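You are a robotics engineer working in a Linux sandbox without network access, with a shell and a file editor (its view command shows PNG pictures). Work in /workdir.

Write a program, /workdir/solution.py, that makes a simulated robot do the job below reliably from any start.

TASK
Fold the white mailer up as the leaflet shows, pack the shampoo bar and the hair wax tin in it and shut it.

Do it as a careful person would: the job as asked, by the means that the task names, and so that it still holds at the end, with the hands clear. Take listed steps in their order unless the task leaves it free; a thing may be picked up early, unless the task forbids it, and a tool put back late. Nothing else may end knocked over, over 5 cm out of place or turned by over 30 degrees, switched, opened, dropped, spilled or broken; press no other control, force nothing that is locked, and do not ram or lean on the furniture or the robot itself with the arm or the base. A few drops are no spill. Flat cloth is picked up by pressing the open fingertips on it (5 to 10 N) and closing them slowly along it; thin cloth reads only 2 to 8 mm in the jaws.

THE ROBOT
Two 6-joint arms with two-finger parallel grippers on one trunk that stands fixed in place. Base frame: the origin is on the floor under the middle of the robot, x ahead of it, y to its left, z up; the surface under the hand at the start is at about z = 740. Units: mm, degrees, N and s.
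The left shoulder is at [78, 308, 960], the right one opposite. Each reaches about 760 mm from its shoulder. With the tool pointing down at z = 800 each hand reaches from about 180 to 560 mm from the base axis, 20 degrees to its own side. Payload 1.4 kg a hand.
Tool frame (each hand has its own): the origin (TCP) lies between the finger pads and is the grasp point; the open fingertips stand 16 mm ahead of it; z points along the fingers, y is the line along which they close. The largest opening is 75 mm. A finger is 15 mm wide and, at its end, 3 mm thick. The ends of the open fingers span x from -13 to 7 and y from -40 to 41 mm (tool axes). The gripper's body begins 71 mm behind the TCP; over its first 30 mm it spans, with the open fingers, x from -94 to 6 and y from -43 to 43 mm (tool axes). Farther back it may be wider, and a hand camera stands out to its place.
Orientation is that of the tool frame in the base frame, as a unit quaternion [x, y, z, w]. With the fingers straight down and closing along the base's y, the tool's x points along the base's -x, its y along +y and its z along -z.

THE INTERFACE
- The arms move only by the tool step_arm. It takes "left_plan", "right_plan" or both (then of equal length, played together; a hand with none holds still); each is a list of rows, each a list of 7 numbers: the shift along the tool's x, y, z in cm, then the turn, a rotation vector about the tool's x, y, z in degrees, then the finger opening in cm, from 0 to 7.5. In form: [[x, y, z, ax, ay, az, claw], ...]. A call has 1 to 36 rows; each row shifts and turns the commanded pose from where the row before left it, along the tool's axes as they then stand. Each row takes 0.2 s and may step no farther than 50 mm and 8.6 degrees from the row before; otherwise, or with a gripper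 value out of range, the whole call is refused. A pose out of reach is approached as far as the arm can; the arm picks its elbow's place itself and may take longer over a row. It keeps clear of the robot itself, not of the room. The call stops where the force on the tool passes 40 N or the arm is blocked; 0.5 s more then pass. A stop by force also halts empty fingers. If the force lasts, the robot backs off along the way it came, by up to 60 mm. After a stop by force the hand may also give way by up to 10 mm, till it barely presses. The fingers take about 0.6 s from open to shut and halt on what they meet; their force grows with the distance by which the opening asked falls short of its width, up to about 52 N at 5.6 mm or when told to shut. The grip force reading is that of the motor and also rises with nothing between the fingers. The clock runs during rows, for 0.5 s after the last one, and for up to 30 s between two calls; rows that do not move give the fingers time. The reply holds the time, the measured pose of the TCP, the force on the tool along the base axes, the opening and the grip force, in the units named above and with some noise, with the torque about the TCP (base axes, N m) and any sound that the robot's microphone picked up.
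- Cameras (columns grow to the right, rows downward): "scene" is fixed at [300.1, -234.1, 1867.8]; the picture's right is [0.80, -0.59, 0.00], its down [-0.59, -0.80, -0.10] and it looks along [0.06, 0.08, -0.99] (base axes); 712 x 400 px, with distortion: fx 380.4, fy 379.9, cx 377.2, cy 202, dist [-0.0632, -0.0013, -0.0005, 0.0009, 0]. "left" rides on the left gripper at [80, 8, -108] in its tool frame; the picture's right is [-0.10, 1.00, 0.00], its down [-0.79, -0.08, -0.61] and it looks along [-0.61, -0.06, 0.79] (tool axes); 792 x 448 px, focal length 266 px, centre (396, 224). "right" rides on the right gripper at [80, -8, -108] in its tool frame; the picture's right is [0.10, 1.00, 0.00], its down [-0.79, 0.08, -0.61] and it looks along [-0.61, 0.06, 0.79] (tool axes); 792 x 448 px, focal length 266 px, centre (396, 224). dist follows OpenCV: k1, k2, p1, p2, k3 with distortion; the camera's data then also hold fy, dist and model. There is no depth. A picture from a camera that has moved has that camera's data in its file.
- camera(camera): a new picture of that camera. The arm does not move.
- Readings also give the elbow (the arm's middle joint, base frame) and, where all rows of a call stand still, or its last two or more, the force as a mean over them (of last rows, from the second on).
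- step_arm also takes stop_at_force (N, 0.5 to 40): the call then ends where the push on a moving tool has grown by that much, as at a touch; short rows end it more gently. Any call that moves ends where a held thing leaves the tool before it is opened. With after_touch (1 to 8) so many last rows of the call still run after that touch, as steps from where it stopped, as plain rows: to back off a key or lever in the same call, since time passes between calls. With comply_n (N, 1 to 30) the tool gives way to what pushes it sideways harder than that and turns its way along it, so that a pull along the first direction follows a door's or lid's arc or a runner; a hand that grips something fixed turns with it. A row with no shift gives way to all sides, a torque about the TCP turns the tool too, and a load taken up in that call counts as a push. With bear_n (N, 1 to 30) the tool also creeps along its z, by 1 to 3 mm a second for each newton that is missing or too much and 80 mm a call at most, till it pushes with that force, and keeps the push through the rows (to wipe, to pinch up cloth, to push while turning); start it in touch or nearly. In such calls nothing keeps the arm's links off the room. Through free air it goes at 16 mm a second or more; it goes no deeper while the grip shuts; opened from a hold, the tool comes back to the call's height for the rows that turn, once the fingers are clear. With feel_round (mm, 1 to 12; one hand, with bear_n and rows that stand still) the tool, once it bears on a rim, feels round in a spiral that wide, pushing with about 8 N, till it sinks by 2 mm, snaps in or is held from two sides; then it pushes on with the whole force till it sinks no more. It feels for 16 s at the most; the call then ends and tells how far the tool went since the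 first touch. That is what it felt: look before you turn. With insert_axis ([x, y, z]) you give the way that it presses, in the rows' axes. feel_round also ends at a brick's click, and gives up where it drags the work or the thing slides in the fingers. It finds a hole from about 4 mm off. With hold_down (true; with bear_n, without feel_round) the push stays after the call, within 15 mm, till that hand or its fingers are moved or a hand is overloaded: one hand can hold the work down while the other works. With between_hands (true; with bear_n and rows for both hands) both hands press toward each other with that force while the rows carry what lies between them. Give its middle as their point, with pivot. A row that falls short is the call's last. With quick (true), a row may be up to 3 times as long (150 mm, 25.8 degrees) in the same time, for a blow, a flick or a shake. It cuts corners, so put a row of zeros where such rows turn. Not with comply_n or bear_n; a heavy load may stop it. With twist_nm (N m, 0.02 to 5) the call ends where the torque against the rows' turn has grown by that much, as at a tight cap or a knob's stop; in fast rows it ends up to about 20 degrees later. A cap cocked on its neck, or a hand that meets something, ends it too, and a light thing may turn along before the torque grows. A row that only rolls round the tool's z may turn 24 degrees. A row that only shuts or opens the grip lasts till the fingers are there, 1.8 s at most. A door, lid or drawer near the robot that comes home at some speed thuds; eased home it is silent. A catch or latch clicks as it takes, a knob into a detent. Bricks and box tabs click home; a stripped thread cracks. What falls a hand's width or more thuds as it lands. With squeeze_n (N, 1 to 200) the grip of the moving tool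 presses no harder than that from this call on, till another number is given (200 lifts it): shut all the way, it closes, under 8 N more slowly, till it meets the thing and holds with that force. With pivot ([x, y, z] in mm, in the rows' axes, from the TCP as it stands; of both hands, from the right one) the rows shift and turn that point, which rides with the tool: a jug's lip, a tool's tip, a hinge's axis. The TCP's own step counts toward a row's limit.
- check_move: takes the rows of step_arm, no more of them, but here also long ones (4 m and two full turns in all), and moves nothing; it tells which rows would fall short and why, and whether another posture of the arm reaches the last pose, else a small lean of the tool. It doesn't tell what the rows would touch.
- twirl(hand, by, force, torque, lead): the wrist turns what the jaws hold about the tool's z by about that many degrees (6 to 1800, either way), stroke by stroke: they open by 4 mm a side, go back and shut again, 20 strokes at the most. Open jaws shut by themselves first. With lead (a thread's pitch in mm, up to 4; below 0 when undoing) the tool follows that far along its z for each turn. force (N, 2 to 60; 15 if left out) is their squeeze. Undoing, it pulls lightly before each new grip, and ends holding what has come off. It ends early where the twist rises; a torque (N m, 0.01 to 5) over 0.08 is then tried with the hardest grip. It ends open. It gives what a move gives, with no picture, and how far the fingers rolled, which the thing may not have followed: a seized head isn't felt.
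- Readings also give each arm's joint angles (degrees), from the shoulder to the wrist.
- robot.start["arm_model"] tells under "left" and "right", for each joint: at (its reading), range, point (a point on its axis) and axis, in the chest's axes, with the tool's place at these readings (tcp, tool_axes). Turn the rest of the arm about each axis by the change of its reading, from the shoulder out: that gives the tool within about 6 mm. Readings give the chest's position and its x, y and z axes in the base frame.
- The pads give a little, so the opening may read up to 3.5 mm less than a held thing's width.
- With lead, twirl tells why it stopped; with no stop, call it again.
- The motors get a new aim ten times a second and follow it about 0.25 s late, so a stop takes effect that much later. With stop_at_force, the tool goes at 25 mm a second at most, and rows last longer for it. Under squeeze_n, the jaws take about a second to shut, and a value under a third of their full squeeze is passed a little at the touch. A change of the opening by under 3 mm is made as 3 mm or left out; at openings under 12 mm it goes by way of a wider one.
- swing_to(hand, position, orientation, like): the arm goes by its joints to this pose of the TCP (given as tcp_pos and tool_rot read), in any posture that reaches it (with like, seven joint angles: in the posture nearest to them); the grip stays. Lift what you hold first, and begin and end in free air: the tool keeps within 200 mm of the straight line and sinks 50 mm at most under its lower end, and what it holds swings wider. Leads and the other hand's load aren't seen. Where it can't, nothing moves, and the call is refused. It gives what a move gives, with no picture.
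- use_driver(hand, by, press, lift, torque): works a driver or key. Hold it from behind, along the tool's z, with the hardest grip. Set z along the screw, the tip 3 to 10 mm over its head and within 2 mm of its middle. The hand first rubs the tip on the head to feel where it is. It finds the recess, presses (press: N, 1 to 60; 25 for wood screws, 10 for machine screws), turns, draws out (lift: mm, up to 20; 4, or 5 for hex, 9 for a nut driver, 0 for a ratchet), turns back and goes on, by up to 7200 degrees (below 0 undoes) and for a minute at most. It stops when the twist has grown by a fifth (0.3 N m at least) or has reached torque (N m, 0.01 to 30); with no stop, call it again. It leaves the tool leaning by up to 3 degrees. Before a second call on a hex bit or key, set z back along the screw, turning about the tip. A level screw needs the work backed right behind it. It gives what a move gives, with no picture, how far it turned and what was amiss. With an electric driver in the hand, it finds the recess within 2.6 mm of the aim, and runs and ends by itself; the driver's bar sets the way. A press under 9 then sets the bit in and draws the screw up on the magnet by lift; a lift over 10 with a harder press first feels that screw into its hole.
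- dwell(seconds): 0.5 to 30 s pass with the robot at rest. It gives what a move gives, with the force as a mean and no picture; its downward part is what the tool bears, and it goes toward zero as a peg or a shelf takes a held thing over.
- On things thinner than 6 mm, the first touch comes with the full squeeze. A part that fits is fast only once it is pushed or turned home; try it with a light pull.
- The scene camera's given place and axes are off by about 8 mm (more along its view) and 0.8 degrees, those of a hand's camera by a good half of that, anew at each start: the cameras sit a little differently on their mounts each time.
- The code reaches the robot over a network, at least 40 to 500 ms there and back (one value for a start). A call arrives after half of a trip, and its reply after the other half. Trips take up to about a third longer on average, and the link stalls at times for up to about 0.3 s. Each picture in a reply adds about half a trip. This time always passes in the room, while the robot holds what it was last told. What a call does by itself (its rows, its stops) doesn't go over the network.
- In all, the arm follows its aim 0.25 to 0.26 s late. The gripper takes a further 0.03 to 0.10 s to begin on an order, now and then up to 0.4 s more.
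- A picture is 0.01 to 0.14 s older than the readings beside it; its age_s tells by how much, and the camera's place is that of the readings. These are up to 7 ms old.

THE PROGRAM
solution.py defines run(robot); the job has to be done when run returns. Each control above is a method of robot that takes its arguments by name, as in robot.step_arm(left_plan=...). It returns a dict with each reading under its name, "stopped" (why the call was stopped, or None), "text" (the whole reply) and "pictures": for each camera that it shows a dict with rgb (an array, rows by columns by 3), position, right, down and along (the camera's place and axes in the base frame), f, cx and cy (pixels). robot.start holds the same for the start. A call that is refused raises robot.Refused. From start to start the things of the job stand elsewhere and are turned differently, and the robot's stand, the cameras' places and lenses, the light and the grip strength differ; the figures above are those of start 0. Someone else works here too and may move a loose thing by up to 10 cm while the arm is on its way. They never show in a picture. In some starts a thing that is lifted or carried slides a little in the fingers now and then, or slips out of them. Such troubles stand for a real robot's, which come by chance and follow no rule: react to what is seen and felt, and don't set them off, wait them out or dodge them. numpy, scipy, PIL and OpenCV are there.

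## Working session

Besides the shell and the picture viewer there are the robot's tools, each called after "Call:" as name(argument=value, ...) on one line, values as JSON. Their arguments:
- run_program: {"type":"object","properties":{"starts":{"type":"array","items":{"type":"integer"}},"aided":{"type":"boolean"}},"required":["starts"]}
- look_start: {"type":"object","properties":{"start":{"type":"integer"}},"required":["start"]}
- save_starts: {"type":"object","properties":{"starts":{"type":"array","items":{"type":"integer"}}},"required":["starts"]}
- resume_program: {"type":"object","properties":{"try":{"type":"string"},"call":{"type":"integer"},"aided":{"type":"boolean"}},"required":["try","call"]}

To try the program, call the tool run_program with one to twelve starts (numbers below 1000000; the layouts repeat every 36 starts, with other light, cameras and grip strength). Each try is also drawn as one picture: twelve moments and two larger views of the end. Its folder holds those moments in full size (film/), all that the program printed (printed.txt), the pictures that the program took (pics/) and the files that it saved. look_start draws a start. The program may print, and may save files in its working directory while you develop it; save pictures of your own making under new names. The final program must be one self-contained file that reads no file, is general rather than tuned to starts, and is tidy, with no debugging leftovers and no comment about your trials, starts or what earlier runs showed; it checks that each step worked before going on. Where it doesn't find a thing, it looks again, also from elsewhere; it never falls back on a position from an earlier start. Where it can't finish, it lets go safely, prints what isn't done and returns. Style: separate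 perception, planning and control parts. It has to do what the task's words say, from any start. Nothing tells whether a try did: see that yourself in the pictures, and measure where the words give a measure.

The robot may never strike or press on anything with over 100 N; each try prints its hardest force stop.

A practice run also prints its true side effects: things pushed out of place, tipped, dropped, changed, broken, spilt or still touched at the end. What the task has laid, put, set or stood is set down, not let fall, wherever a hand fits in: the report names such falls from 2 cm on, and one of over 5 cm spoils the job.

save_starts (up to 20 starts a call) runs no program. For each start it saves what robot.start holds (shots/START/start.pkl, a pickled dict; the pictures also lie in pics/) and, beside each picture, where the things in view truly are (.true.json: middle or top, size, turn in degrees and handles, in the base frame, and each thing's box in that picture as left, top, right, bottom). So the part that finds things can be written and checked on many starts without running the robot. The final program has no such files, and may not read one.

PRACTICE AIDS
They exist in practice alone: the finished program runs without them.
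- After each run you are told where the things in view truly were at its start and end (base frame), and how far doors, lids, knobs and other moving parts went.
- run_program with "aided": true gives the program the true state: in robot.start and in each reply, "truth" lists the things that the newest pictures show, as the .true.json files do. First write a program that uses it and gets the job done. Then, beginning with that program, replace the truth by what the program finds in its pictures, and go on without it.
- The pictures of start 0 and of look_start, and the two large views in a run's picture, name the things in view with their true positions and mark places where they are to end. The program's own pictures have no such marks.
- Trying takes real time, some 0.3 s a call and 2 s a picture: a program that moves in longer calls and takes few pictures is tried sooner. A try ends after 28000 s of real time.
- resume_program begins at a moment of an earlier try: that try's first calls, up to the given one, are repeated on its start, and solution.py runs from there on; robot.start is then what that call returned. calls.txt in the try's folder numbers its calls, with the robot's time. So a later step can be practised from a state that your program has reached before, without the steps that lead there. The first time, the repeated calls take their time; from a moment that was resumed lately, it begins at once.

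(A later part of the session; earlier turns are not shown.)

```bash
cd /workdir; wc -l dev/*.py; cat mk.sh lg.sh lg2.sh; cat dev/e_job.py
```

```text
   247 dev/a_geom.py
   334 dev/b_percept.py
   150 dev/c_plan.py
   227 dev/d_control.py
    32 dev/dbg.py
    88 dev/dry.py
     1 dev/e0.py
    22 dev/e1.py
    28 dev/e2.py
    27 dev/e3.py
    15 dev/e4.py
     7 dev/e5.py
    16 dev/e6.py
    32 dev/e7.py
    16 dev/e8.py
   244 dev/e_job.py
    56 dev/fit0.py
     1 dev/head.py
    47 dev/kin.py
    43 dev/lib0.py
    22 dev/mo.py
   123 dev/model.py
    18 dev/mont.py
    63 dev/srch.py
     2 dev/tail.py
    18 dev/viz.py
   153 dev/y_dev.py
    22 dev/z_dev.py
  2054 total
#!/bin/sh
cd /workdir; cat dev/head.py dev/a_geom.py dev/b_percept.py dev/c_plan.py dev/d_control.py dev/e_job.py dev/dbg.py dev/y_dev.py dev/z_dev.py "$@" dev/tail.py > solution.py; python3 -m py_compile solution.py
#!/bin/sh
d=$(ls -d /workdir/runs/* | tail -1); [ -n "$1" ] && d=$(ls -d /workdir/runs/$1* | tail -1)
sed 's/frontear/fe/g; s/backear/be/g; s/\.0,/,/g' $d/log.txt; tail -5 $d/printed.txt
#!/bin/sh
./lg.sh $1 | grep -v "^  glance\|^right\|^chest\|^left" | sed -E "s/ (${2:-XX})=[-0-9]*//g"; d=$(ls -d /workdir/runs/* | tail -1); grep -i -n "click\|sound\|hear" $d/texts.txt | head


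# ---------------------------------------------------------------- the job

class Job(Bench):
    UPRIGHT = 86.0

    def prise(self, hand, panel, edge, offset, bends, R, top, push):
        """Lifts a flat edge by friction against one finger, so far that the crease keeps a little of the bend."""
        out = np.array([*PANELS[panel][2], 0.0])
        end = list(bends)[-1]
        point = out * edge + np.abs(np.cross(out, UP)) * offset - UP * CARD / 2
        hinge = Stroke(panel, 1, offset, None, {}).hinge
        tip = finger_tip(R, 70, out)
        at = tip_at(R, on_panel(end, point, {}), 70, tip)
        self.place(hand, at.shifted(12 * out + 50 * UP), at.shifted(7 * out + 10 * UP))
        self.glance(hand)
        path = [at.shifted(6 * out + UP), at.shifted(6 * out).pushing(-3 * UP, tip),
                at.pushing(-2 * out - 3 * UP, tip), at.pushing(-push * out - 2 * UP, tip)]
        self.move(hand, *path, step=3)
        path = []
        for angle in np.linspace(0, top, 9)[1:]:
            strain = min(angle / 18, 1)
            state = {panel: angle, **{name: strain * most for name, most in bends.items()}}
            place = on_panel(end, point, state)
            chord = unit(place - hinge)
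            aim = tip_at(rotv(0.7 * logr(panel_poses(state)[end][:3, :3])) @ R, place, 70, tip)
            path.append(aim.pushing(-push * chord + 2.0 * strain * unit(UP - chord * chord[2]), tip))
        self.move(hand, *path, step=6); show(self.rig, hand, tip, 'prised')
        self.move(hand, *path[-2::-1], at.shifted(4 * UP), at.shifted(20 * out + 15 * UP), step=10)

    def get_under(self, hand, stroke, edge, deeper=0):
        """Slides the shut fingers under a raised edge."""
        out = np.array([*PANELS[stroke.panel][2], 0.0])
        under = tip_at(stroke.axes(0), [*stroke.point[:2], 1.5])
        before = edge - stroke.point @ out
        self.place(hand, under.shifted((before + 30) * out + 30 * UP), under.shifted((before + 12) * out + 6 * UP))
        self.move(hand, under.shifted((before + 8) * out), under.shifted(-deeper * out), step=4)

    def set_upright(self, hand, stroke, angle, moment):
        """Bends a wall past upright, a little more each time, till it springs back to upright."""
        peak = 112.0
        for _ in range(5):
            reached, moment = self.bend(hand, stroke, angle, peak, moment); show(self.rig, hand, TIP, 'peak %.0f reached %.0f M %.0f' % (peak, reached, moment))
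            angle = max(0.45 * reached + 8, 68)
            self.move(hand, *stroke.aims(peak, angle, moment, 0), step=10)
            rest = self.see_angle(stroke.panel, 0.6 * reached)
            if rest > self.UPRIGHT - 2.5:
                return True
            peak = min(reached + (self.UPRIGHT - rest) / (rest / reached + 0.1), 152)
        return False

    def raise_back(self):
        near = self.axis(-X)
        pusher, holder = ('right', 'left') if self.axis(-Y) @ Y > 0 else ('left', 'right')
        R = hand_axes(Y, 52, near)
        self.hold(holder, R, (0, -25), tip_at(R, [0, -70, 70]), force=22)
        self.prise(pusher, 'back', 265.7, 0, {'lid': 12, 'tuck': 4}, hand_axes(-Y, 7, near), 30, 4.5)
        self.see_angle('back', 3)
        self.checkpoint()
        axes = lambda angle: hand_axes(-Y, np.interp(angle, [30, 75, 110], [46, 55, 48]), near)
        far = Stroke('back', 206, 0, axes, {})
        self.get_under(pusher, far, 265.7)
        self.move(pusher, *far.aims(2, 20, 0, 300), *far.aims(20, 108, 300, 300), step=12); show(self.rig, pusher, TIP, 'far')
        self.move(pusher, *far.aims(108, 74, 300, 0), step=15)
        stroke = Stroke('back', 50, 0, axes, {})
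        self.belief.expect(3, back=74)
        self.move(pusher, stroke.aim(74), step=12); show(self.rig, pusher, TIP, 'slid')
        self.checkpoint()
        self.set_upright(pusher, stroke, 74, 130)
        self.move(pusher, self.aim(pusher).shifted(60 * Y))
        self.let_go(holder, tip_at(R, [0, -70, 70]))

    def raise_front(self):
        near = self.axis(-X)
        holder, pusher = ('right', 'left') if self.axis(-Y) @ Y > 0 else ('left', 'right')
        angles = self.belief.angles()
        up, normal = panel_axes('tuck', angles)
        R = frame(-up * np.cos(0.4) - near * np.sin(0.4), near)
        grip = tip_at(R, on_panel('tuck', [0, 243, 0], angles), 30)
        self.place(holder, grip.backed(60).shifted(60 * Y), grip.backed(45), grip, within=2)
        self.move(holder, grip.opened(0), squeeze_n=15, rest=4); show(self.rig, holder, TIP, 'pinch')
        tipped = [grip.opened(0).within(about(-X, a, [0, 53, 0])) for a in (10, 20, 30)]
        self.move(holder, *tipped, step=10); show(self.rig, holder, TIP, 'tipped')
        stroke = Stroke('front', 44, 20 * near[0], lambda angle: hand_axes(Y, np.interp(angle, [90, 130], [48, 57]), near), {})
        self.glance(pusher)
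        self.get_under(pusher, stroke, 112); show(self.rig, pusher, TIP, 'under')
        self.move(holder, *tipped[1::-1], grip.opened(0), step=10)
        self.move(holder, grip, rest=2)
        self.glance(pusher)
        R, x = turn(X, 8) @ hand_axes(-near, 25, near), 20 * near[0]
        over = [tip_at(hand_axes(-near, 40, near), [x, y, 235]) for y in (70, 0)] + [tip_at(R, [x, 8, 70])]
        self.hold(holder, R, (x, 22), grip.backed(35), *over, force=24)
        self.glance(holder, pusher, loose=(4, 2))
        self.checkpoint()
        self.move(pusher, *stroke.aims(20, 70, 280, 250), step=8); show(self.rig, pusher, TIP, 'mid')
        self.set_upright(pusher, stroke, 70, 150)
        self.move(pusher, self.aim(pusher).shifted(-50 * Y + 30 * UP))
        self.let_go(holder, over[-1])

    def turn_to(self, hand, goal):
        """Takes the front wall between the fingers and slides the mailer to a pose."""
        now, angles = self.frame(), self.belief.angles()
        s = -SIDE[hand]
        grip = tip_at(turn(X, 90 - angles['front']) @ hand_axes(-s * X, 25, s * X), on_panel('front', [s * 20, -90, 0], angles), 30)
        self.place(hand, grip.backed(45), grip, step=30, within=2)
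        self.move(hand, grip.opened(0), squeeze_n=25, rest=4)
        held = inv(self.rig.tool(hand)) @ now
        self.rig.move(hand, *[grip.opened(0).within(blend(now, goal, u)) for u in np.linspace(0, 1, 9)[1:]], step=12, swing=5)
        T = self.rig.tool(hand) @ held
        self.belief.place_box(T[0, 3], T[1, 3], np.degrees(np.arctan2(T[1, 0], T[0, 0])), 3, 2)
        self.move(hand, self.aim(hand).opened(30), rest=2)
        self.move(hand, self.aim(hand).backed(60), free=True)

    def fold_ear(self, hand, ear, out, peak=156):
        angles = self.belief.angles()
        end = np.sign(PANELS[ear][3][0][1])
        first, last = np.array([(53, -8, 90), (58, -45, 82)] if end > 0 else [(45, -5, 20), (45, 20, 20)])
        axes = lambda angle: from_side(out, *(first + (last - first) * np.interp(angle, [20, 140], [0, 1])))
        stroke = Stroke(ear, 28, end * (51.5 + (9 if end > 0 else 16)), axes, angles)
        ready = stroke.aim(angles[ear]).shifted(end * 12 * Y)
        self.place(hand, ready.shifted(40 * out + 75 * UP), ready.shifted(20 * out + 5 * UP), ready, step=30, within=2)
        self.move(hand, *stroke.aims(angles[ear], 20, 0, 35), *stroke.aims(20, 70, 35, 45), step=8); show(self.rig, hand, TIP, 'ear70')
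        reached, moment = self.bend(hand, stroke, 70, peak, 45, 45); show(self.rig, hand, TIP, 'reached %.0f M %.0f' % (reached, moment))
        self.rig.wait(7)
        self.move(hand, *stroke.aims(peak, 100, moment, 0), step=10)
        away = self.aim(hand).backed(0)
        self.belief.expect(5, **{ear: 90})
        self.move(hand, away.shifted(25 * out), away.shifted(60 * out + 10 * UP), free=True)
        self.see_angle(ear, 90)

    def nudge_back(self, hand, out):
        """Pushes the back wall upright by the lid's wing."""
        angles = self.belief.angles()
        R = from_side(out, 53, 0, 90)
        at = lambda back: tip_at(R, on_panel('wingR' if out[0] > 0 else 'wingL', 105 * out + 165 * Y - 5 * UP, {**angles, 'back': back}))
        first = at(angles['back'] - 8)
        self.move(hand, first.shifted(60 * out), first, at(94), at(80), step=10); show(self.rig, hand, TIP, 'nudged')
        self.move(hand, at(76), at(76).shifted(60 * out), at(95).shifted(70 * out), free=True)
        self.see_angle('back', 84)

    def straddle_ears(self, hand, out):
        """Closes the fingers on both ears of a side, which sets them in line."""
        grip = tip_at(hand_axes(Y, 38, -Y), 80 * out + 14 * Y + 13 * UP)
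        wide = grip.shifted(-8 * out).opened(56)
        self.place(hand, wide.backed(45).shifted(60 * UP), wide.backed(45).shifted(15 * UP), wide, step=30, within=2)
        self.move(hand, grip.opened(20), grip.opened(5), rest=2); show(self.rig, hand, TIP, 'straddled')
        return grip

    def take_ears(self, hand, out):
        """Pulls the back wall upright by its ear, and clamps the two ears together."""
        back = self.belief.angles()['back']
        grip = self.straddle_ears(hand, out)
        self.move(hand, grip, squeeze_n=6, rest=3)
        grip = grip.within(about(X, 90 - back, np.array([0, 51.5, CARD / 2])))
        self.move(hand, grip, grip.pushing(-6 * UP), step=4); show(self.rig, hand, TIP, 'dragged')
        self.move(hand, grip.pushing(-6 * UP), squeeze_n=30, rest=3)
        self.move(hand, grip.pushing(-12 * UP)); show(self.rig, hand, TIP, 'clamped')
        self.belief.expect(2, back=90)

    def lean_lid(self, hand, out):
        """Bends the lid back a little, out of the hands' way."""
        R = from_side(out, 60, -65)
        at = lambda lid: tip_at(R, on_panel('lid', 30 * out + 190 * Y + 5 * UP, {'back': 90, 'lid': lid}))
        self.move(hand, at(25), at(0), at(-20), at(-38), rest=12); show(self.rig, hand, TIP, 'leant')
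        self.move(hand, at(0), at(0).shifted(110 * out - 30 * Y), free=True)
        self.see_angle('lid', -18)

    def raise_side(self, hand, holder, tag, out):
        axes = lambda angle: turn(Y, out[0] * np.interp(angle, [20, 90], [55, 20])) @ hand_axes(Y, np.interp(angle, [20, 90], [0, 34]), -Y)
        far = Stroke('outer' + tag, 110, -15, axes, {})
        pressed = self.aim(holder)
        tipped = lambda angle: pressed.backed(0).pushing(-3 * UP).within(about(-out[0] * Y, angle, -83 * out))
        self.move(holder, tipped(0), tipped(8), step=8); show(self.rig, holder, TIP, 'tipped')
        self.glance(hand)
        self.get_under(hand, far, 209.8); show(self.rig, hand, TIP, 'under')
        self.move(holder, tipped(0), pressed.within(about(out[0] * Y, 3, -83 * out)), step=8); show(self.rig, holder, TIP, 'down')
        self.glance(hand)
        for a, b in ((5, 15), (15, 25), (25, 40), (40, 60), (60, 80), (80, 95)):
            self.move(hand, *far.aims(a, b, 150 * (a > 5), 150), step=12); show(self.rig, hand, TIP, 'o%d' % b)
        self.move(holder, pressed)

    def roll_over(self, hand, tag, out):
        outer, top, inner = (name + tag for name in ('outer', 'top', 'inner'))

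        def rolled(angle, moment):
            state = {outer: 90, top: min(0.75 * angle, 85), inner: angle - min(0.75 * angle, 85)}
            point = on_panel(inner, out * (151.1 + 42) - 2 * UP, state)
            R = turn(Y, out[0] * np.interp(angle, [20, 90], [20, 0])) @ hand_axes(Y, 34, -Y)
            opening = (np.interp(angle, [115, 150], [100, 87]) - point @ out) * np.interp(angle, [45, 75], [0, 1])
            tip = finger_tip(R, opening, -out)
            aim = tip_at(R, point, opening, tip)
            along, normal = panel_axes(inner, state)
            aim = aim.pushing((normal + along * np.interp(angle, [45, 90], [0, 0.5])) * moment / 45, tip)
            aim.state = state
            return aim

        for a in (45, 60, 75, 90, 105, 120, 135, 150, 165):
            self.move(hand, *[rolled(b, 160 * np.interp(b, [115, 150], [1, 0])) for b in (a - 7, a)], step=6)
            show(self.rig, hand, finger_tip(self.aim(hand).pose[:3, :3], self.aim(hand).opening, -out), 'roll %d' % a)
        shut = tip_at(hand_axes(Y, 34, -Y), 80 * out + 22 * UP)
        self.move(hand, shut, squeeze_n=7, rest=6); show(self.rig, hand, TIP, 'shut')
        self.belief.expect(3, **{outer: 90, top: 90, inner: 90})
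        self.checkpoint()
        for f in (6, 12):
            self.move(hand, shut.pushing(-f * UP)); show(self.rig, hand, TIP, 'down %d' % f)

    def take_front(self, hand):
        """Takes the front wall between the fingers, near the hand's own end of it, and stands it upright."""
        s, angles = -SIDE[hand], self.belief.angles()
        upright = tip_at(hand_axes(-s * X, 28, s * X), [s * 48, -51.5, 33], 30)
        grip = upright.within(about(X, 90 - angles['front'], np.array([0, -51.5, CARD / 2])))
        self.place(hand, grip.backed(40).shifted(30 * UP), grip.backed(40), grip, step=30, within=2)
        self.move(hand, grip.opened(0), squeeze_n=30, rest=4)
        self.move(hand, upright.opened(0))
        self.belief.expect(2, front=90)
        return upright.opened(0)

    def release(self, hand):
        eased = self.aim(hand).backed(0)
        self.move(hand, eased, eased.opened(30), rest=2)
        self.move(hand, eased.opened(30).backed(45), eased.opened(30).backed(45).shifted(40 * UP), free=True)

    def fold_sides(self):
        grip = self.take_front('left'); show(self.rig, 'left', TIP, 'pinched')
        self.move('left', grip.pushing(-18 * UP))
        self.glance('right')
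        for ear in ('backearR', 'frontearR'):
            self.fold_ear('right', ear, X)
        self.nudge_back('right', X)
        self.checkpoint()
        self.take_ears('right', X)
        self.release('left')
        self.glance('left')
        self.checkpoint()
        self.lean_lid('left', -X)
        for ear in ('backearL', 'frontearL'):
            self.fold_ear('left', ear, -X)
        self.straddle_ears('left', -X)
        self.release('left')
        self.checkpoint()
        self.raise_side('left', 'right', 'L', -X)
        self.checkpoint()
        self.roll_over('left', 'L', -X)
```

```bash
cd /workdir; cat dev/a_geom.py dev/c_plan.py
```

```text
"""Folds a roll-end mailer from its flat blank, packs two things in it and shuts it, with two arms."""
import cv2
import numpy as np
from scipy.spatial.transform import Rotation

HANDS = ('left', 'right')
SIDE = {'left': 1, 'right': -1}
X, Y, UP = np.eye(3)
TIP = np.array([3.0, 0.0, 16.0])


# ---------------------------------------------------------------- geometry

def unit(v):
    v = np.asarray(v, float)
    return v / np.linalg.norm(v)


def rotv(v):
    """Rotation matrix of a rotation vector (radians)."""
    x, y, z = v
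    a = np.sqrt(x * x + y * y + z * z)
    if a < 1e-12:
        return np.eye(3)
    K = np.array([[0, -z, y], [z, 0, -x], [-y, x, 0]]) / a
    return np.eye(3) + np.sin(a) * K + (1 - np.cos(a)) * K @ K


def logr(R):
    """Rotation vector (radians) of a rotation matrix."""
    v = np.array([R[2, 1] - R[1, 2], R[0, 2] - R[2, 0], R[1, 0] - R[0, 1]]) / 2
    s, c = np.linalg.norm(v), (np.trace(R) - 1) / 2
    if c < -0.9:
        return Rotation.from_matrix(R).as_rotvec()
    return v * (np.arctan2(s, c) / s if s > 1e-9 else 1.0)


def turn(axis, degrees):
    return rotv(unit(axis) * np.radians(degrees))


def frame(z, x):
    """Axes with z as given and x as near to the given one as can be."""
    z = unit(z)
    x = np.asarray(x, float)
    x = unit(x - z * (x @ z))
    return np.column_stack([x, np.cross(z, x), z])


def hom(R=None, t=None):
    T = np.eye(4)
    if R is not None:
        T[:3, :3] = R
    if t is not None:
        T[:3, 3] = t
    return T


def about(axis, degrees, point):
    """The turn about an axis through a point."""
    R = turn(axis, degrees)
    return hom(R, point - R @ point)


def inv(T):
    return hom(T[:3, :3].T, -T[:3, :3].T @ T[:3, 3])


def apply(T, X):
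    return np.asarray(X, float) @ T[:3, :3].T + T[:3, 3]


def blend(A, B, u):
    """The pose at the fraction u of the way from A to B."""
    return hom(A[:3, :3] @ rotv(u * logr(A[:3, :3].T @ B[:3, :3])), A[:3, 3] + u * (B[:3, 3] - A[:3, 3]))


def apart(A, B):
    """Distance (mm) and angle (degrees) between two poses."""
    return np.linalg.norm(A[:3, 3] - B[:3, 3]), np.degrees(np.linalg.norm(logr(A[:3, :3].T @ B[:3, :3])))


def wrap(degrees):
    return (degrees + 180) % 360 - 180


def inside(outline, xy):
    """Which of the points lie in the polygon."""
    P = np.asarray(outline, float)
    Q = np.roll(P, -1, 0)
    x, y = xy[..., 0, None], xy[..., 1, None]
    dy = np.where(Q[:, 1] == P[:, 1], 1e-9, Q[:, 1] - P[:, 1])
    crossed = ((P[:, 1] > y) != (Q[:, 1] > y)) & (x < P[:, 0] + (y - P[:, 1]) * (Q[:, 0] - P[:, 0]) / dy)
    return crossed.sum(-1) % 2 == 1


# ---------------------------------------------------------------- the mailer
# Its frame: origin in the middle of the floor panel, x to its right, y toward the lid, z up.

CARD = 3.0
TABLE = 740.0


def mirror(points):
    return [(-x, y) for x, y in points][::-1]


def arc(cx, cy, r, first, last, n=5):
    return [(cx + r * np.cos(a), cy + r * np.sin(a)) for a in np.radians(np.linspace(first, last, n))]


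def panel_table():
    """name -> (parent, a point of its crease, direction away from the crease, outline), on the flat blank."""
    tuck = [(67.5, 212)] + arc(50.5, 248.7, 17, 0, 90)
    ear = [(80, 54.8), (124, 54.8), (127.3, 58), (127.3, 95.3), (103, 108.7), (80, 110.5)]
    table = {
        'floor': (None, (0, 0), (0, 1), [(83.2, -51.5), (83.2, 51.5), (-83.2, 51.5), (-83.2, -51.5)]),
        'front': ('floor', (0, -51.5), (0, -1),
                  [(-80, -51.5), (-80, -112)] + arc(0, -112, 9.5, 180, 0) + [(80, -112), (80, -51.5)]),
        'back': ('floor', (0, 51.5), (0, 1), [(80, 51.5), (80, 112.5), (-80, 112.5), (-80, 51.5)]),
        'lid': ('back', (0, 112.5), (0, 1), [(72.1, 112.5), (72.1, 212), (-72.1, 212), (-72.1, 112.5)]),
        'tuck': ('lid', (0, 212), (0, 1), tuck + mirror(tuck)),
    }
    sides = {
        'outer': ('floor', 83.2, [(83.2, -53), (144.3, -53), (144.3, 53), (83.2, 53)]),
        'top': ('outer', 144.3, [(144.3, -49), (151.1, -49), (151.1, 49), (144.3, 49)]),
        'inner': ('top', 151.1, [(151.1, -49), (209.8, -46), (209.8, 46), (151.1, 49)]),
        'backear': ('back', 80, ear),
        'frontear': ('front', 80, [(x, -y) for x, y in ear][::-1]),
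        'wing': ('lid', 72.1, [(72.1, 114.5), (85, 117.8), (97, 124.5), (110, 137.5), (123.5, 156),
                               (123.5, 187.5), (72.1, 204)]),
    }
    for tag, s in (('R', 1), ('L', -1)):
        for name, (parent, x, outline) in sides.items():
            table[name + tag] = (parent + tag if parent in sides else parent, (s * x, 0), (s, 0),
                                 outline if s > 0 else mirror(outline))
    return table


PANELS = panel_table()
NAMES = list(PANELS)
FOLDS = NAMES[1:]


def panel_poses(angles):
    """Pose of each panel in the mailer's frame, for crease angles in degrees."""
    poses = {'floor': np.eye(4)}
    for name in FOLDS:
        parent, point, out, _ = PANELS[name]
        R = turn((out[1], -out[0], 0), angles.get(name, 0))
        c = np.array([*point, 0.0])
        poses[name] = poses[parent] @ hom(R, c - R @ c)
    return poses


def carried_by(name):
    """The panel and all that hang on it."""
    return [name] + [m for child in FOLDS if PANELS[child][0] == name for m in carried_by(child)]


# ---------------------------------------------------------------- the arms

def slab(x0, x1, y0, y1, z):
    return [(x, y, z) for x in (x0, x1) for y in (y0, y1)]


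def hand_hulls(hand, opening):
    """Corners of convex pieces that make up a hand, in its tool frame."""
    cuts = [slab(-1, 7, 0, 1.6, 16), slab(-21, 7, 0, 6, -10), slab(-40, 7, 0, 16, -32),
            slab(-62, 7, 0, 23, -47), slab(-90, 7, 0, 23, -53), slab(-90, 7, 0, 23, -70)]
    hulls = [(np.array(a + b) + [0, opening / 2, 0]) * [1, s, 1] for s in (1, -1) for a, b in zip(cuts, cuts[1:])]
    hulls.append(np.array(slab(-94, 7, -43, 43, -62) + slab(-94, 7, -43, 43, -95)))
    hulls.append(np.array([(x, y, z) for x, y in arc(-44, 0, 33, 0, 315, 8) for z in (-95, -200)]))
    y = 8 if hand == 'left' else -8
    hulls.append(np.array(slab(-15, 80, y - 7, y + 7, -112) + slab(-15, 80, y - 7, y + 7, -128)))
    hulls.append(np.array(slab(72, 104, y - 15, y + 15, -102) + slab(72, 104, y - 15, y + 15, -134)))
    return [h.astype(float) for h in hulls]


def camera_mount(hand):
    s = 1 if hand == 'left' else -1
    return hom(frame([-0.6092, -0.0596 * s, 0.7908], [-0.0974 * s, 0.9952, 0]), [79.8, 7.8 * s, -108.2])


class Chain:
    """Kinematics of one arm; angles in radians, without the joint that does not move."""
    MOVING = [0, 1, 3, 4, 5, 6]

    def __init__(self, start, hand):
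        model = start['arm_model'][hand]
        chest = np.array(start['chest position'], float)
        self.at = np.radians(model['at'])[self.MOVING]
        self.limits = np.radians(model['range'])[self.MOVING]
        self.points = np.array(model['point'])[self.MOVING] + chest
        self.axes = np.array([unit(a) for a in np.array(model['axis'])[self.MOVING]])
        x, _, z = model['tool_axes']
        self.tool = hom(frame(z, x), np.array(model['tcp']) + chest)

    def links(self, q):
        """Pose of the tool, and a point and the direction of each joint's axis."""
        R, t = np.eye(3), np.zeros(3)
        points, axes = np.empty((6, 3)), np.empty((6, 3))
        for i in range(6):
            points[i], axes[i] = R @ self.points[i] + t, R @ self.axes[i]
            R = R @ rotv(self.axes[i] * (q[i] - self.at[i]))
            t = points[i] - R @ self.points[i]
        return hom(R, t) @ self.tool, points, axes

    def forward(self, q):
        return self.links(q)[0]

    def jacobian(self, q):
        T, points, axes = self.links(q)
        return np.vstack([np.cross(axes, T[:3, 3] - points).T, axes.T])

    def solve(self, goal, q, steps=40):
        """Joint angles for a pose, from a guess, and what is left of the error (mm)."""
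        for _ in range(steps):
            T, points, axes = self.links(q)
            e = np.r_[goal[:3, 3] - T[:3, 3], 200 * logr(goal[:3, :3] @ T[:3, :3].T)]
            if e @ e < 0.01:
                break
            J = np.vstack([np.cross(axes, T[:3, 3] - points).T, 200 * axes.T])
            dq = np.linalg.solve(J.T @ J + 25 * np.eye(6), J.T @ e)
            q = np.clip(q + dq * min(1, 0.3 / np.abs(dq).max()), *self.limits.T)
        return q, np.linalg.norm(e)

    def rods(self, q):
        """Wrist and forearm as rods with round ends: both ends and the radius."""
        _, points, axes = self.links(q)
        motor = points[4] + 15 * axes[4]
        return [(points[4], motor + 10 * axes[4], 36), (motor, points[3], 32), (points[3], points[2], 36)]

    def margin(self, q):
        """Degrees that are left to the nearest joint limit."""
        return np.degrees(min((q - self.limits[:, 0]).min(), (self.limits[:, 1] - q).min()))


class Reading:
    """What a reply tells about one arm."""

    def __init__(self, reply, hand):
        self.pose = hom(Rotation.from_quat(reply[hand + '_tool_rot']).as_matrix(), reply[hand + '_tcp_pos'])
        self.q = np.radians(reply[hand + '_joint angles'])[Chain.MOVING]
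        self.opening = float(reply[hand + '_gripper_width'])
        self.force = np.array(reply[hand + '_force'], float)


# ---------------------------------------------------------------- planning
# Aims are made in the mailer's frame, with z counted from the table.

class Aim:
    """Where a hand is to be, how wide, and the load that it is to put on what it touches (N, N mm at the TCP)."""

    def __init__(self, pose, opening, load=None):
        self.pose, self.opening = pose, opening
        self.load = np.zeros(6) if load is None else load

    def toward(self, other, u):
        return Aim(blend(self.pose, other.pose, u), self.opening + u * (other.opening - self.opening),
                   self.load + u * (other.load - self.load))

    def shifted(self, by):
        return Aim(hom(t=by) @ self.pose, self.opening, self.load)

    def backed(self, distance):
        """Drawn back along the fingers, without load."""
        return Aim(self.pose @ hom(t=[0, 0, -distance]), self.opening)

    def opened(self, opening):
        return Aim(self.pose, opening, self.load)

    def pushing(self, force, tip=TIP):
        return Aim(self.pose, self.opening, np.r_[force, np.cross(self.pose[:3, :3] @ tip, force)])

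    def within(self, T):
        """This aim, given in the frame T, in the frame that T is given in."""
        return Aim(T @ self.pose, self.opening, (self.load.reshape(2, 3) @ T[:3, :3].T).ravel())


def tip_at(R, point, opening=0.0, tip=TIP):
    """The aim that puts a point of the hand, turned by R, at a place."""
    return Aim(hom(R, np.asarray(point, float) - R @ np.asarray(tip, float)), opening)


def leaning(toward, degrees):
    """Direction of fingers that point down and lean with their tips toward a level direction."""
    a = np.radians(degrees)
    return unit([*toward[:2], 0]) * np.sin(a) - UP * np.cos(a)


def hand_axes(toward, degrees, camera):
    """Tool axes for fingers that lean with their tips toward a level direction, the camera on the given side."""
    return frame(leaning(toward, degrees), camera)


def from_side(out, lean, swing=0.0, roll=0.0):
    """Tool axes for a hand that leans out to a side with its camera below, then swung toward the lid and rolled."""
    return turn(UP, out[0] * swing) @ hand_axes(-out, lean, out) @ turn(UP, out[0] * roll)


def finger_tip(R, opening, side):
    """The end of the finger that lies toward a side, in the tool frame."""
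    return TIP + [0, np.copysign(opening / 2, R[:, 1] @ side), 0]


def on_panel(name, point, angles):
    """Where a point of the flat blank (z from the card's middle) comes to lie, with z from the table."""
    return apply(panel_poses(angles)[name], point) + UP * CARD / 2


def panel_axes(name, angles):
    """The directions away from a panel's crease and out of its inner face."""
    R = panel_poses(angles)[name][:3, :3]
    return R @ [*PANELS[name][2], 0], R[:, 2]


def level_pose(x, y, yaw):
    return hom(turn(UP, yaw), [x, y, TABLE])


class Stroke:
    """The way of a fingertip that pushes a panel round its crease from outside."""
    STANDOFF = 3.0

    def __init__(self, panel, radius, offset, axes, angles):
        """The tip is 'radius' from the crease and 'offset' along it; 'axes' gives the tool's for each angle."""
        self.panel, self.radius, self.axes, self.angles = panel, radius, axes, dict(angles)
        _, point, out, _ = PANELS[panel]
        self.hinge = np.array([*point, 0.0]) + offset * np.abs([out[1], out[0], 0])
        self.point = self.hinge + radius * np.array([*out, 0]) - UP * self.STANDOFF

    def state(self, angle):
        return {**self.angles, self.panel: angle}

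    def aim(self, angle, moment=0.0):
        state = self.state(angle)
        aim = tip_at(self.axes(angle), on_panel(self.panel, self.point, state))
        return aim.pushing(panel_axes(self.panel, state)[1] * moment / self.radius)

    def aims(self, first, last, first_moment=0.0, last_moment=0.0):
        n = int(abs(last - first) / 8) + 2
        return [self.aim(*v) for v in np.linspace([first, first_moment], [last, last_moment], n)[1:]]

    def angle_at(self, tip):
        """The panel's angle when the fingertip is at this place."""
        out, normal = panel_axes(self.panel, self.state(90))
        arm = tip - on_panel(self.panel, self.hinge, self.angles)
        return 90 + np.degrees(np.arctan2(arm @ normal, arm @ out) + self.STANDOFF / self.radius)


BLANK_MIDDLE = np.array([0.0, 50.0, 0.0])


def blank_between(now, goal, u):
    """The mailer's frame part way to a goal, turning about the middle of the blank."""
    return blend(now @ hom(t=BLANK_MIDDLE), goal @ hom(t=BLANK_MIDDLE), u) @ hom(t=-BLANK_MIDDLE)


def reachable(chain, hand, pose, q):
    """Joint angles for a pose, or None where it is near a joint's end or the robot's beam."""
    q, short = chain.solve(pose, q)
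    points = np.vstack([apply(pose, h) for h in hand_hulls(hand, 0)[-3:]])
    if short > 1 or chain.margin(q) < 10 or ((points[:, 0] < 195) & (points[:, 2] < 960)).any():
        return None
    return q


def rest_posture(chain, pose):
    """Joint angles from which to search for those of a pose with the fingers more or less down."""
    out = pose[:2, 3] - chain.points[0, :2]
    q = np.radians([0, 30, 90, 60, 90, 0])
    q[0] = -np.arctan2(out[1], out[0]) * np.sign(-chain.axes[0, 2])
    spin = logr(chain.forward(q)[:3, :3].T @ pose[:3, :3])[2]
    q[5] = np.clip(-spin, *chain.limits[5])
    return q


def plan_drag(chains, now, goal, on_table):
    """Hand and grip, on an outer wall, that take the flat blank farthest to a goal, and the part of the way."""
    options = []
    for hand, chain in chains.items():
        for x in (114, -114):
            for camera in (X, -X):
                for lean in (0, 15, -15, 30, -30):
                    grip = tip_at(hand_axes(X, lean, camera), [x, 0, CARD], 70)
                    above = now @ grip.shifted(60 * UP).pose
                    q, done, room = reachable(chain, hand, above, rest_posture(chain, above)), -1, 30
                    for u in np.linspace(0, 1, 13):
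                        T = blank_between(now, goal, u)
                        if q is None or not on_table(apply(T, [[x, -45, 0], [x, 45, 0]])):
                            break
                        q = reachable(chain, hand, T @ grip.pose, q)
                        if q is not None:
                            done, room = u, min(room, chain.margin(q))
                    options.append((done + (room - abs(lean) / 2) / 300, done, hand, grip))
    return max(options, key=lambda o: o[0])[1:]
```

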